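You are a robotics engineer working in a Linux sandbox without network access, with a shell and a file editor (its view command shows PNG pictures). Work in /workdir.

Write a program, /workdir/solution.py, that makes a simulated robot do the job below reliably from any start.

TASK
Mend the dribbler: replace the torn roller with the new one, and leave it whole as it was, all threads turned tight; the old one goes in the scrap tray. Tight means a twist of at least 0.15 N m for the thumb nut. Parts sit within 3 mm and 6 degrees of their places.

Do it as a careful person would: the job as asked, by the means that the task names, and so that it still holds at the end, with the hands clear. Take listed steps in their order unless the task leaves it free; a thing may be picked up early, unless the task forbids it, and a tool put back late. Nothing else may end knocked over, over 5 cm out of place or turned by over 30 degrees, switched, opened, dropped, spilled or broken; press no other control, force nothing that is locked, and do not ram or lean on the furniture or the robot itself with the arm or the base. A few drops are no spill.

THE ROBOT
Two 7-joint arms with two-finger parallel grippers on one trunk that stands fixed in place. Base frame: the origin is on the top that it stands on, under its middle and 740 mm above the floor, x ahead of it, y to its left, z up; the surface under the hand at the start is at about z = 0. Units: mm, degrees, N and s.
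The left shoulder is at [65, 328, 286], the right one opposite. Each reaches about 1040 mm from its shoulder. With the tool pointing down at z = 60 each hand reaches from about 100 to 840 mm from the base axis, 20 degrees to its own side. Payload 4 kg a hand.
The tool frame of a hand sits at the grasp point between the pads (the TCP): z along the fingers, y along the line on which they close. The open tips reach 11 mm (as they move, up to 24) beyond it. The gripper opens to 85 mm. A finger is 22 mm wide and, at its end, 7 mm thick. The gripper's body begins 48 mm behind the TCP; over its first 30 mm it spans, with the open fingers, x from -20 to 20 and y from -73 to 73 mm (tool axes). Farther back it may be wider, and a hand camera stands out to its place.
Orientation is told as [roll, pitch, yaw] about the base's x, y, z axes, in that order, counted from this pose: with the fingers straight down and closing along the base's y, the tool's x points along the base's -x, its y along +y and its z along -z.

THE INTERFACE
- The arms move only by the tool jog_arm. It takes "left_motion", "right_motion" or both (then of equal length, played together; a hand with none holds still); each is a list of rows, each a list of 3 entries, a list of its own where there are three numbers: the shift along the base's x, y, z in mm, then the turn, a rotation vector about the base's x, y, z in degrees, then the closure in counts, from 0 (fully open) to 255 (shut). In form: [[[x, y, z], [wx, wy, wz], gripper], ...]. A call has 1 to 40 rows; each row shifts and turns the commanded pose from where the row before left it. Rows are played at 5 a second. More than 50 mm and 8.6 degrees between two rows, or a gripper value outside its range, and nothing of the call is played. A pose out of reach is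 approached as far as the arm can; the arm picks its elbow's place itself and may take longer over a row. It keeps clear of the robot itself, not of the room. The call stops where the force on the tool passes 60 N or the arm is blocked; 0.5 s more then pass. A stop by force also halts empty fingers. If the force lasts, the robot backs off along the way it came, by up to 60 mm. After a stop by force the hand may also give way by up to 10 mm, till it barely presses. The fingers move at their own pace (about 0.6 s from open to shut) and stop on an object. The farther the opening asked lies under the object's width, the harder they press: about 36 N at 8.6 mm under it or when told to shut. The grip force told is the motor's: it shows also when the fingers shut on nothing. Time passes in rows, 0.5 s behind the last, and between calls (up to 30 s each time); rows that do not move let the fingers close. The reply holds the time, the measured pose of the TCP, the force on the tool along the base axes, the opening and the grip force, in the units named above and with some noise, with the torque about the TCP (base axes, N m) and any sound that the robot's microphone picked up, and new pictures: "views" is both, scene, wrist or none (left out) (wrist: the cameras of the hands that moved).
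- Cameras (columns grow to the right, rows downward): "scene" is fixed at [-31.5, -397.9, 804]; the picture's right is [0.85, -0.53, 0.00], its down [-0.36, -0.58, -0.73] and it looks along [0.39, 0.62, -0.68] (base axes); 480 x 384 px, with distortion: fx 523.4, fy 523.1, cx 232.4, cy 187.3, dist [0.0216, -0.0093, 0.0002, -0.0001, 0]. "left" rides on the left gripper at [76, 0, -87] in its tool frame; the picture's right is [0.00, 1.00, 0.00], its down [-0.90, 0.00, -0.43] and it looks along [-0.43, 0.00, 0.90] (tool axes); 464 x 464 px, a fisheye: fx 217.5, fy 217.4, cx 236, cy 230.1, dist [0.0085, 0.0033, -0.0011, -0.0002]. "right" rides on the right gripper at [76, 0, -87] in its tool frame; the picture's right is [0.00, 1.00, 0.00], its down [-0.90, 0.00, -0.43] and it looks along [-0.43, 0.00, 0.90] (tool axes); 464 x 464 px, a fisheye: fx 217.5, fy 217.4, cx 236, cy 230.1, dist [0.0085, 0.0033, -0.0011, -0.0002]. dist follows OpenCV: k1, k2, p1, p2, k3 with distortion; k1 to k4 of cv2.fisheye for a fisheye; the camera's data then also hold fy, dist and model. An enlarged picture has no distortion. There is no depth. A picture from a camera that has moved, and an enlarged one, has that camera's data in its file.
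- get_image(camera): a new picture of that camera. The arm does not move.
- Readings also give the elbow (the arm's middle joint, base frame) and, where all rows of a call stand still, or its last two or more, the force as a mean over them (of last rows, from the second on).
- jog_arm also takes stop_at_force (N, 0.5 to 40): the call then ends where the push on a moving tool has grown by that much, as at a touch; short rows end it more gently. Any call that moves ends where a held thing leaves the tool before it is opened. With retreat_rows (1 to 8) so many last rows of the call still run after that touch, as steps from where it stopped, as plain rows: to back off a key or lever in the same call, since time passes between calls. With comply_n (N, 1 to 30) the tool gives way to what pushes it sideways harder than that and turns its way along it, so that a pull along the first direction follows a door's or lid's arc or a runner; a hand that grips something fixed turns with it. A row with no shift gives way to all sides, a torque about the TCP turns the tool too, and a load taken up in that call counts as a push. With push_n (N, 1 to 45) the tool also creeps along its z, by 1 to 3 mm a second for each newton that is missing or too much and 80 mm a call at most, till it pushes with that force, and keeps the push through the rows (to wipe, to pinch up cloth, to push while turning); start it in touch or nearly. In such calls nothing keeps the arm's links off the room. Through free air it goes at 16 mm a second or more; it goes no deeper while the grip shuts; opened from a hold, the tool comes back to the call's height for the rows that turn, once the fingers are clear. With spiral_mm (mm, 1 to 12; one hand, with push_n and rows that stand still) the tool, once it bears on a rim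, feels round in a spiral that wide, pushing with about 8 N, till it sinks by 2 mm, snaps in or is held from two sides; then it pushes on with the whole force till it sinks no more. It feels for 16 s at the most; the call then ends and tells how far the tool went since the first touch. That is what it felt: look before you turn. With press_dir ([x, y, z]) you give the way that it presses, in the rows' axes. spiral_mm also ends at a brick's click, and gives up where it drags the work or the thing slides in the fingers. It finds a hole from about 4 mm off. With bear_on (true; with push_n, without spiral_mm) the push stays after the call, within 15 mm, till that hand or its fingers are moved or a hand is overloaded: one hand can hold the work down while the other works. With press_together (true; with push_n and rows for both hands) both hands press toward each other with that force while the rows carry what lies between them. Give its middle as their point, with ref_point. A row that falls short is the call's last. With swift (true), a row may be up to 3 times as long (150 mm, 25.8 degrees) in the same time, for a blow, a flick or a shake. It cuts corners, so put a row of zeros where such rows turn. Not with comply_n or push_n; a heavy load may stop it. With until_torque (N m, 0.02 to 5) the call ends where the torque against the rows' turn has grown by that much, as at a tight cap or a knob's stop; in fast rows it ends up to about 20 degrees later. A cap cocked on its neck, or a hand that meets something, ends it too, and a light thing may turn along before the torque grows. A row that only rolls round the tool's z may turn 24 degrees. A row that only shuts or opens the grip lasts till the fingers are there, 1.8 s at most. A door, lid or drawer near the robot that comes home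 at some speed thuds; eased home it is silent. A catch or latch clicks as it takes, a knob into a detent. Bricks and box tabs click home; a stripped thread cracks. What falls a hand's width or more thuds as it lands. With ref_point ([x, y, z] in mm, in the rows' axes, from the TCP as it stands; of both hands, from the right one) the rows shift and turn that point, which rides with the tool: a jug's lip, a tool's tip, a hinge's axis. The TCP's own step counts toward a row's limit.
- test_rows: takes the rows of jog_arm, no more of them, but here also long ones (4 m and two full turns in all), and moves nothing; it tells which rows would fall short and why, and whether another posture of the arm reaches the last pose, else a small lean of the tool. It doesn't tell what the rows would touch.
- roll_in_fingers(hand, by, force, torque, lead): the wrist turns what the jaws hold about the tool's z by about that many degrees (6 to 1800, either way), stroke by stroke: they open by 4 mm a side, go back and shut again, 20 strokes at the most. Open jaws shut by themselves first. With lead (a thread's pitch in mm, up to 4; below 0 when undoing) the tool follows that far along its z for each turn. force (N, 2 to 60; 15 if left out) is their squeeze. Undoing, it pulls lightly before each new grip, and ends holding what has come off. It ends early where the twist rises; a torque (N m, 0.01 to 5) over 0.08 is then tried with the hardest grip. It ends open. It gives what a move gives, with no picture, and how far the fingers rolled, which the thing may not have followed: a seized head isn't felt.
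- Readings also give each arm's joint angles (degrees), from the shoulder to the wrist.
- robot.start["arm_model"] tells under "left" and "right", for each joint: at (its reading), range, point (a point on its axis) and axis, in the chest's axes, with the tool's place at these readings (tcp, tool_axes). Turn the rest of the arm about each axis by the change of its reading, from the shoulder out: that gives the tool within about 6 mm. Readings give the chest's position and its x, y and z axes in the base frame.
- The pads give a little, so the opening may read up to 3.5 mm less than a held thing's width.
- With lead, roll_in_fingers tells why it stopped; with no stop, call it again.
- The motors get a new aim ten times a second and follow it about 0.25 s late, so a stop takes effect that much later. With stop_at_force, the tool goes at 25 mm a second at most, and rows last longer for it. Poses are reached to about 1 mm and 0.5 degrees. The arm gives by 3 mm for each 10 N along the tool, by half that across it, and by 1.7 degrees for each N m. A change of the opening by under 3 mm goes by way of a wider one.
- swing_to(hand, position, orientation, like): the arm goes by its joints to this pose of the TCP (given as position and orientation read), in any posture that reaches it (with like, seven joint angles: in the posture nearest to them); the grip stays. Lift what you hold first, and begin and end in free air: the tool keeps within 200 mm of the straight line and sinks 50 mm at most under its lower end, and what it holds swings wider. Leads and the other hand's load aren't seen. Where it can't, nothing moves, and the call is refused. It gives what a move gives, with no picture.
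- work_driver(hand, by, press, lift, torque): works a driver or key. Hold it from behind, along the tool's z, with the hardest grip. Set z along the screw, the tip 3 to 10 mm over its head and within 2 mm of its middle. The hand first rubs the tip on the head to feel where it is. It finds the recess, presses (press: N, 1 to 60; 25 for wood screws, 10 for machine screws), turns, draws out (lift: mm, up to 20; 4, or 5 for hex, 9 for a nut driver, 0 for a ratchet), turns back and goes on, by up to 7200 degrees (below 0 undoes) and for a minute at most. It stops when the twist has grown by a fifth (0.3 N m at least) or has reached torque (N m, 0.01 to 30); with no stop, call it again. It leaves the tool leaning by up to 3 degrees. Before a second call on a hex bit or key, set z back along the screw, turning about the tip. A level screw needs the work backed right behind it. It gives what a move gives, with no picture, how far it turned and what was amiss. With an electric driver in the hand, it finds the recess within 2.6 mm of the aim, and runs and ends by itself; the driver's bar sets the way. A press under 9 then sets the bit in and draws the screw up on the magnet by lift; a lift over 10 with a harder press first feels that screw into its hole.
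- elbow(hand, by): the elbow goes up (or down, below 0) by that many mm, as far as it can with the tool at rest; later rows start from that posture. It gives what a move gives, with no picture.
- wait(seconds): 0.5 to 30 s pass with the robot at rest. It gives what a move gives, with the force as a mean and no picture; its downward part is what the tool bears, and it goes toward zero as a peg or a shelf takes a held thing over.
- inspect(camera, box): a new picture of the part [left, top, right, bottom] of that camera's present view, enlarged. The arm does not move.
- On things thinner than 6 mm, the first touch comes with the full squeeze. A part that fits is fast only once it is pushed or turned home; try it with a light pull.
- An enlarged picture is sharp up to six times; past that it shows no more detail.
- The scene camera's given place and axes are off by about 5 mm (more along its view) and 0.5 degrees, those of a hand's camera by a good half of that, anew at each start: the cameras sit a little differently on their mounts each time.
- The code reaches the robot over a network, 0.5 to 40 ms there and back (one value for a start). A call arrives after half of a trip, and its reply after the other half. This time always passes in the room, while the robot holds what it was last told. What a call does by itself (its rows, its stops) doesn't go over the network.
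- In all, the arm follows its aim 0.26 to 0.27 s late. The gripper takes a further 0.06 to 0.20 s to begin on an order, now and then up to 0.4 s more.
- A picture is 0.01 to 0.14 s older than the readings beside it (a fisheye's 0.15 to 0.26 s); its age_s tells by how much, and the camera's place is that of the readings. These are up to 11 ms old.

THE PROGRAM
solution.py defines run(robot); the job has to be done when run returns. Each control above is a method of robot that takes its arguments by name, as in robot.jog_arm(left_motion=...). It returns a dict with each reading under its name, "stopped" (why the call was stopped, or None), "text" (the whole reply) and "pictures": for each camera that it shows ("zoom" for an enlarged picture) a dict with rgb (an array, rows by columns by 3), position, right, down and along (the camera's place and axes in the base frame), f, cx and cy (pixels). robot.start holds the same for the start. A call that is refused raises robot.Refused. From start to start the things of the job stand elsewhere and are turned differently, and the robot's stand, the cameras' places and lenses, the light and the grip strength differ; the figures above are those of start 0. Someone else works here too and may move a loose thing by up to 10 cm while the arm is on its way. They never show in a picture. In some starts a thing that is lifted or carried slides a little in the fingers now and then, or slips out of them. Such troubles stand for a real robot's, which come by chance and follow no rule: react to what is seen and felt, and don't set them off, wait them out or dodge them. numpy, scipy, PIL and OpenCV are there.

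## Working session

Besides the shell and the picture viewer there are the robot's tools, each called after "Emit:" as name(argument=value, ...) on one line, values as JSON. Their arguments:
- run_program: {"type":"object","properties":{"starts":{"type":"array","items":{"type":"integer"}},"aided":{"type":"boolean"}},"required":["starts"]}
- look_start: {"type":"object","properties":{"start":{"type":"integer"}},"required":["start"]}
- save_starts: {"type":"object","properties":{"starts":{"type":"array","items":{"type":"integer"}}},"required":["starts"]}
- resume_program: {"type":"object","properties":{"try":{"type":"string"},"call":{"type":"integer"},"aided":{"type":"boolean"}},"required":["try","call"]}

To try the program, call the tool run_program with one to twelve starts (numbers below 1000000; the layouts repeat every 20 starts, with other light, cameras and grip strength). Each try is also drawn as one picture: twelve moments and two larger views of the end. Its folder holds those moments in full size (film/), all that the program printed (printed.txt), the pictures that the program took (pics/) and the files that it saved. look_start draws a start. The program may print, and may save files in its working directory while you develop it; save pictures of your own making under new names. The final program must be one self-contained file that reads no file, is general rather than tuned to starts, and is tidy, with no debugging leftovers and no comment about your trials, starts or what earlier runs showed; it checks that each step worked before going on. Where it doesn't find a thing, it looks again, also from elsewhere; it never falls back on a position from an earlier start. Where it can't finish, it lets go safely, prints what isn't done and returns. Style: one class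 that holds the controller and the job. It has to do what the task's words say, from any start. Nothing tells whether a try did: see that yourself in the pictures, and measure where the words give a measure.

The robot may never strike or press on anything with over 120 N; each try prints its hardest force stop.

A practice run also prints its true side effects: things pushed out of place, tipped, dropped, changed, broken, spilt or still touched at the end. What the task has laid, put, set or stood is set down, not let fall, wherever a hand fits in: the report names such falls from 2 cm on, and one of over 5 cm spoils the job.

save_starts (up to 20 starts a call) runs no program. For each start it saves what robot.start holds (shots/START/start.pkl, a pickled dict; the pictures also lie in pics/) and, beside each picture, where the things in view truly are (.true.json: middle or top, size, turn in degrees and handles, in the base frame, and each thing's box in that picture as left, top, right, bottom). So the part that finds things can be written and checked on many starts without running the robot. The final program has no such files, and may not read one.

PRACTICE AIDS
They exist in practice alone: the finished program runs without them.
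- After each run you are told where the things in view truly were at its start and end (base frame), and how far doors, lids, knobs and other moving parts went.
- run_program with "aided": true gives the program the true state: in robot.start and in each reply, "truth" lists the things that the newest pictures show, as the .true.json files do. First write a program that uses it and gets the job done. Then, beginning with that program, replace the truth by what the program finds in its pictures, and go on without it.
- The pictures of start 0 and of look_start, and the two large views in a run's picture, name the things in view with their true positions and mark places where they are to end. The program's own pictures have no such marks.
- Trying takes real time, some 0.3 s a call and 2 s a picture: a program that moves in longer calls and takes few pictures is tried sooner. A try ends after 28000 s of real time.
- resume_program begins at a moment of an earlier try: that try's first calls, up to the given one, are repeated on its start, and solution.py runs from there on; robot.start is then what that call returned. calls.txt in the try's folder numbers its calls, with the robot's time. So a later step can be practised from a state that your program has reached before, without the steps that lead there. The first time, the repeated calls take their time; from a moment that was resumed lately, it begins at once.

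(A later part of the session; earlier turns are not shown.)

```bash
cd /workdir && sed -n 1260,1601p solution.py
```

```text
    def look_past_load(self, points):
        """An enlarged picture of these points, with the load masked too."""
        cam = self.look_close(points)
        fill_hull(cam.hidden, project(cam, apply(self.tool() @ self.held, self.load.bounds * 1.1)))
        return cam

    def park(self):
        """Lays the load on the bare table."""
        item = self.load
        for _ in range(5):
            goal = self.free_place()
            try:
                self.carry(goal)
                ground = np.vstack([ring(share * item.room, 0) for share in (.3, .5)]) + goal[:3, 3] * [1, 1, 0]
                cam = self.look_past_load(ground)
                shown = ground[visible(cam, project(cam, ground)[None])[0]]
                if goal[2, 2] > -.85 or len(shown) == 0 or not_table(colours(cam, shown)).mean() < .25:
                    return self.lay(goal)
            except LookupError:
                if not self.load:
                    raise
            self.bad_places.append(goal)
        raise RuntimeError(f'the {item.name} cannot be put down')

    def clear_away(self, item):
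        """Lays a loose part on the table, unless it has already come to lie clear of the dribbler."""
        if not self.load:
            rough = self.find(item, self.dribbler)
            if not footprint(apply(self.dribbler, box(-90, 80, -115, 115, 0, 0)))[cells(rough[:3, 3])]:
                return
            self.pick_up(item, rough)
        self.park()

    def persist(self, step, *arguments):
        """Does a step, and begins it anew if a part turns out not to be where it should."""
        for _ in range(10):
            try:
                if self.worker and not self.load:
                    self.change_to(self.worker)
                    self.unflip_wrist()
                return step(*arguments)
            except LookupError as trouble:
                print(f'Trying again: {trouble}.')
        raise RuntimeError('the step failed every time')

    # ------------------------------------------------------------ getting ready

    def get_ready(self):
        views = []
        for hand in ('left', 'right'):
            self.use(hand)
            views.append(from_above(self.look()))
        seen = [pose for pose in map(spot_dribbler, views) if pose is not None]
        self.dribbler = seen[-1] if seen else self.seek_dribbler()
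        for view in views:
            self.note(view)
        self.aside = {hand: self.waiting_place(hand) for hand in self.mounts}
        right_reaches = gap(self.dribbler, self.shoulder('right')) < 620
        self.worker, self.helper = ('right', 'left') if right_reaches else ('left', 'right')
        self.use(self.helper)

    def seek_dribbler(self):
        """Looks all round with each hand, from higher up."""
        for hand in ('right', 'left'):
            self.use(hand)
            self.move(level(z=400 - self.aim[2, 3]) @ self.aim)
            pose = self.look_round(spot_dribbler)
            if pose is not None:
                return pose
        raise RuntimeError('the dribbler is not to be seen')

    def waiting_place(self, hand):
        """A place for a hand that is high and away from the work, but well over the table."""
        reach = away(self.shoulder(hand))
        score = np.minimum(self.inland(), 160) * 2 + np.minimum(away(self.dribbler), 360) - reach / 10
        return frame(peak(np.where((reach > 215) & (reach < 450) & (GRID[..., 0] >= 230), score, -np.inf)) + 400 * UP)

    def calibrate(self):
        """Finds the dribbler's exact pose and the camera's on the hand from views all round."""
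        self.dribbler = required(self.search(spot_dribbler), 'dribbler')
        cams, sense = [], 1 if self.wrist() > 0 else -1
        for wrist, x, y, z in ((135, 40, -50, 175), (135, 30, 45, 125), (45, 30, -45, 150),
                               (-45, 30, 45, 130), (-45, 40, -50, 175), (-135, 30, 45, 150)):
            self.travel(self.upright(self.dribbler[:3, 3], sense * wrist) @ DOWN @ level(x, y, z) @ DOWN)
            cams.append(self.look_close(apply(self.dribbler, np.vstack([PLATE, *STUDS]))))

        def scene(x):
            pose, slip = self.dribbler @ level(x[0], x[1], 0, x[2]), nudged(np.eye(4), x[3:])
            moved = [SimpleNamespace(**{**vars(cam), 'pose': cam.pose @ slip}) for cam in cams]
            return [(cam, *item) for cam in moved
                    for item in ((pose, PLATE_OUTLINE), (pose @ BRIDGE_SEAT, BRIDGE_OUTLINE))]

        x, quality = fit(scene, [8, 8, 5, 3, 3, 3, .5, .5, .5])
        if quality < .5:
            raise LookupError('the dribbler does not look as it should')
        self.dribbler = self.dribbler @ level(x[0], x[1], 0, x[2])
        self.mounts[self.hand] = self.mounts[self.hand] @ nudged(np.eye(4), x[3:])
        for stud, seat in zip(self.studs, NUT_SEATS):
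            stud.seat = self.dribbler @ seat

    # ------------------------------------------------------------ the thumb nuts

    def straddle(self, stud, rise):
        """Puts the open fingers round a nut that is this high over its seat, with the wrist in the middle."""
        self.travel(self.upright(stud.seat[:3, 3] + 65 * UP, 0), NUT_OPENING)
        if self.feel_to(self.upright(stud.seat[:3, 3] + (rise + NUT.hold + 7) * UP, 0), 5, 4):
            self.move(level(z=30) @ self.aim)
            raise LookupError('something is in the way of the fingers at a thumb nut')

    def regrip(self, stud, rise, wrist):
        """Lets go of a nut on its stud, rolls the wrist to this angle and takes the nut again."""
        self.opening = NUT_OPENING
        over = self.upright(stud.seat[:3, 3] + (rise + NUT.hold + 7) * UP, self.wrist())
        rows = [self.row()] * 2 + self.rows_along(self.way_to(over)) + self.rolling(wrist - self.wrist())
        if self.play(rows + [self.row(-7 * UP)]) or not self.settle():
            raise LookupError('the fingers met something at a thumb nut')
        self.set_fingers(SHUT)
        stud.has_nut = self.grips_width(NUT)
        if not stud.has_nut:
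            self.set_fingers(NUT_OPENING)
            raise LookupError('the thumb nut is not on its stud')

    def comes_off(self):
        """Pulls lightly at the nut in the fingers, and tells whether it follows."""
        before = self.tool()[2, 3]
        self.play([self.row(5 * UP)] + [self.row()] * 3)
        follows = self.tool()[2, 3] - before > 3 and self.reading('mean force')[2] > -3
        self.play([self.row(-5 * UP)])
        return follows

    def unscrew(self, stud, start=0.):
        """Begins with the nut this high over its seat, and ends with it off its thread, in the fingers."""
        self.straddle(stud, start)
        for stroke in range(24):
            rise = min(start + stroke * STROKE_RISE, THREAD_RISE)
            self.regrip(stud, rise, -SWING)
            self.play(self.rolling(2 * SWING) + [self.row(STROKE_RISE * UP)])
            if rise > THREAD_RISE - 1.5 and self.comes_off() and self.grips_width(NUT):
                self.load, self.held, stud.has_nut = NUT, DOWN @ level(z=-NUT.hold), False
                return
        raise RuntimeError('a thumb nut does not come off')

    def take_nut_off(self, stud):
        if stud.has_nut:
            self.survey()
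            self.unscrew(stud)
        self.clear_away(NUT)

    def put_nut_on(self, stud):
        """Lowers a nut over the stud, down to where the thread begins."""
        self.hold(NUT, stud.seat)
        self.measure_load()
        start = stud.seat[:3, 3] + THREAD_RISE * UP
        axes = self.upright(start, np.clip(self.wrist(), -SWING, SWING))[:3, :3]
        goal = frame(start - axes @ self.held[:3, 3], axes)
        self.carry(goal)
        self.move(level(z=14) @ goal, 15)
        self.feel_to(level(z=-4) @ goal)
        if self.aim[2, 3] > goal[2, 3] + 4.5:
            self.play([self.row()] * 5, push_n=8, spiral_mm=4)
        if not -3.5 < self.aim[2, 3] - goal[2, 3] < 4.5:
            self.park()
            raise LookupError('the thumb nut did not go over the stud')
        self.set_fingers(NUT_OPENING)
        stud.has_nut = True

    def start_thread(self, stud):
        """Turns a nut that lies on its stud till it holds against a pull."""
        self.straddle(stud, THREAD_RISE)
        for _ in range(5):
            self.regrip(stud, THREAD_RISE, SWING)
            self.play([self.row(-2 * UP)] + self.rolling(-2 * SWING), until_torque=.15)
            if not self.comes_off():
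                return
        self.set_fingers(NUT_OPENING)
        stud.has_nut = False
        raise LookupError('the thread does not take the thumb nut')

    def bears_twist(self, stud):
        """Turns the nut on in small steps, and tells whether it stands firm against the full twist."""
        self.regrip(stud, 0, 40)
        twists = [0.]
        for _ in range(26):
            self.play(self.rolling(-3) + [self.row()])
            twists.append(self.reading('moment')[2])
            if np.mean(twists[-2:]) > TIGHT:
                return True
        return np.convolve(twists, np.ones(3) / 3).max() > .19

    def nut_is_down(self, stud):
        """Lets go of a nut and feels for its top with the shut fingers."""
        top = frame(apply(stud.seat, [0, 0, NUT.bounds[:, 2].max() + TIP]), self.aim[:3, :3])
        self.set_fingers(NUT_OPENING)
        self.move(level(z=10) @ top, 15)
        self.set_fingers(SHUT)
        touched = self.feel_to(level(z=-4) @ top)
        rise = self.aim[2, 3] - top[2, 3]
        self.move(level(z=25) @ top, 15)
        return touched and rise < 2

    def screw_on(self, stud):
        if not stud.has_nut:
            self.put_nut_on(stud)
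        self.start_thread(stud)
        for stroke in range(1, 20):
            self.regrip(stud, max(THREAD_RISE - stroke * STROKE_RISE, 0), SWING)
            rows = [self.row(-STROKE_RISE * UP)] + self.rolling(-2 * SWING)
            if self.play(rows, until_torque=.15) and self.bears_twist(stud):
                break
        else:
            raise RuntimeError('a thumb nut does not get tight')
        if not self.nut_is_down(stud):
            self.unscrew(stud)
            raise LookupError('the thumb nut jammed on its thread')

    # ------------------------------------------------------------ the bridge and the rollers

    def take_bridge_off(self):
        self.clear_away(BRIDGE)
        self.covered = False

    def take_torn_roller(self):
        """Takes it from its seat or, if the fingers find nothing there, from wherever it lies."""
        pose = self.dribbler @ ROLLER_SEAT
        grasp = min((pose @ level(z=TORN_ROLLER.hold, yaw=yaw) @ DOWN for yaw in (0, 180)), key=self.strain)
        self.travel(level(z=45) @ grasp, TORN_ROLLER.opening)
        try:
            self.take(TORN_ROLLER, pose, grasp)
        except LookupError:
            self.fetch(TORN_ROLLER, self.dribbler)

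    def lies_in(self, tray):
        """Whether the last survey shows the torn roller inside the tray."""
        roller = self.spot_part(self.view, TORN_ROLLER, tray)
        if roller is not None and (abs(apply(inv(tray) @ roller, [[-48, 0, 0], [48, 0, 0]])) > TRAY.max(0)).any():
            return False
        return not is_empty(self.view.cam, tray)

    def scrap_torn_roller(self):
        tray = required(self.search(spot_tray), 'scrap tray')
        if self.load:
            self.measure_load()
        elif self.roller_out and self.lies_in(tray):
            return
        else:
            self.take_torn_roller()
            self.roller_out = True
        goal = min((tray @ level(z=13, yaw=yaw) @ inv(self.held) for yaw in (0, 180)), key=self.strain)
        self.carry(goal)
        cam = self.look_past_load(apply(tray, TRAY))
        exact, quality = fit_pose([cam], tray, [TRAY_OUTLINE], [10, 10, .01, .01, .01, 8])
        if quality < .4:
            raise LookupError('the scrap tray has moved')
        self.lay(exact @ inv(tray) @ goal)
        if is_empty(self.look_close(apply(exact, TRAY)), exact):
            raise LookupError('the torn roller is not in the scrap tray')

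    def bring_over(self, seat, height):
        """Carries the load to this height over its seat, and gives the tool pose that seats it."""
        self.carry(seat @ inv(self.held))
        self.measure_load()
        goal = seat @ inv(self.held)
        self.move(level(z=height) @ goal, 15)
        return goal

    def check_seated(self, item, seat):
        self.move(level(z=30) @ self.aim, 15)
        error = inv(seat) @ self.locate(item, [seat], level(z=25) @ self.aim)
        if norm(error[:3, 3]) > 4.5 or norm(turn_vector(error[:3, :3])) > 4:
            raise LookupError(f'the {item.name} does not sit right')

    def seat_new_roller(self):
        seat = self.dribbler @ ROLLER_SEAT
        self.hold(NEW_ROLLER, seat)
        goal = self.bring_over(seat, 15)
        self.feel_to(level(z=-2.5) @ goal)
        for swing in (1.5, 3, 1.5):
            if self.aim[2, 3] < goal[2, 3] + 3:
                break
            miss, along = (goal[:3, 3] - self.tool()[:3, 3]) * [1, 1, 0], seat[:3, 0] * swing / 8
            wiggle = [self.row(along)] * 8 + [self.row(-along)] * 16 + [self.row(along)] * 8
            self.play([self.row(miss / 3)] * 3 + wiggle, push_n=3)
            self.feel_to(level(z=-2.5) @ goal)
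        if self.aim[2, 3] > goal[2, 3] + 3:
            self.park()
            raise LookupError('the new roller did not go into its seat')
        self.set_fingers(NEW_ROLLER.opening)
        self.check_seated(NEW_ROLLER, seat)

    def seat_bridge(self):
        seat = self.dribbler @ BRIDGE_SEAT
        self.hold(BRIDGE, seat)
        goal = self.bring_over(seat, 28)
        self.feel_to(level(z=-3) @ goal, 2, 4)
        if self.aim[2, 3] > goal[2, 3] + 3:
            self.play([self.row()] * 5, push_n=8, spiral_mm=4)
        if self.aim[2, 3] > goal[2, 3] + 3:
            self.park()
            raise LookupError('the bridge did not go over the studs')
        self.set_fingers(BRIDGE.opening)
        self.check_seated(BRIDGE, seat)
        self.covered = True

    # ------------------------------------------------------------ the job

    def let_go(self):
        """Lays down what the hand still holds, and takes the hand clear."""
        try:
            if self.load:
                self.park()
            self.set_fingers(max(self.opening, NUT_OPENING))
            self.move(level(z=np.clip(250 - self.aim[2, 3], 0, 130)) @ self.aim)
        except (LookupError, RuntimeError, self.robot.Refused) as trouble:
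            print(f'The hand could not be taken clear: {trouble}.')

    def mend(self):
        steps = [
            ('find the dribbler', self.get_ready),
            ('measure where it stands', self.calibrate),
            ('take the first nut off', self.take_nut_off, self.studs[0]),
            ('take the second nut off', self.take_nut_off, self.studs[1]),
            ('take the bridge off', self.take_bridge_off),
            ('put the torn roller in the scrap tray', self.scrap_torn_roller),
            ('seat the new roller', self.seat_new_roller),
            ('put the bridge back', self.seat_bridge),
            ('screw the first nut tight', self.screw_on, self.studs[0]),
            ('screw the second nut tight', self.screw_on, self.studs[1]),
        ]
        for done, (_, *step) in enumerate(steps):
            try:
                self.persist(*step)
            except Exception as trouble:
                print(f'Stopped: {trouble}. Not done: {"; ".join(name for name, *_ in steps[done:])}.')
                break
        else:
            print('The dribbler is mended.')
        self.let_go()


def run(robot):
    DribblerMender(robot).mend()
```

```bash
cd /workdir && ls -d */ | head -30; for f in $(find . -path '*059*' -name printed.txt -o -path '*060*' -name printed.txt | sort); do echo "== $f: $(tr '\n' '|' < $f | cut -c1-400)"; done
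```

```text
__pycache__/
pics/
runs/
shots/
start0/
== ./runs/059_start80/printed.txt: The dribbler is mended.|
== ./runs/059_start81/printed.txt: The dribbler is mended.|
== ./runs/059_start82/printed.txt: Trying again: the new roller has moved.|Trying again: the new roller had strayed out of reach.|The dribbler is mended.|
== ./runs/059_start83/printed.txt: The dribbler is mended.|
== ./runs/059_start84/printed.txt: The dribbler is mended.|
== ./runs/059_start85/printed.txt: The dribbler is mended.|
== ./runs/059_start86/printed.txt: The dribbler is mended.|
== ./runs/059_start87/printed.txt: The dribbler is mended.|
== ./runs/059_start88/printed.txt: Trying again: the new roller has moved.|The dribbler is mended.|
== ./runs/059_start89/printed.txt: Trying again: the thumb nut slipped out of the fingers.|Trying again: the thumb nut slipped out of the fingers.|The dribbler is mended.|
== ./runs/059_start90/printed.txt: The dribbler is mended.|
== ./runs/059_start91/printed.txt: Trying again: the thumb nut slipped out of the fingers.|Trying again: the new roller has moved.|The dribbler is mended.|
== ./runs/060_start100/printed.txt: The dribbler is mended.|
== ./runs/060_start101/printed.txt: The dribbler is mended.|
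== ./runs/060_start102/printed.txt: The dribbler is mended.|
== ./runs/060_start103/printed.txt: The dribbler is mended.|
== ./runs/060_start92/printed.txt: The dribbler is mended.|
== ./runs/060_start93/printed.txt: The dribbler is mended.|
== ./runs/060_start94/printed.txt: The dribbler is mended.|
== ./runs/060_start95/printed.txt: The dribbler is mended.|
== ./runs/060_start96/printed.txt: Trying again: the thumb nut slipped out of the fingers.|The dribbler is mended.|
== ./runs/060_start97/printed.txt: Trying again: the new roller has moved.|The dribbler is mended.|
== ./runs/060_start98/printed.txt: Trying again: the thumb nut slipped out of the fingers.|Trying again: the thumb nut has moved.|Trying again: the thumb nut has moved.|The dribbler is mended.|
== ./runs/060_start99/printed.txt: The dribbler is mended.|
```

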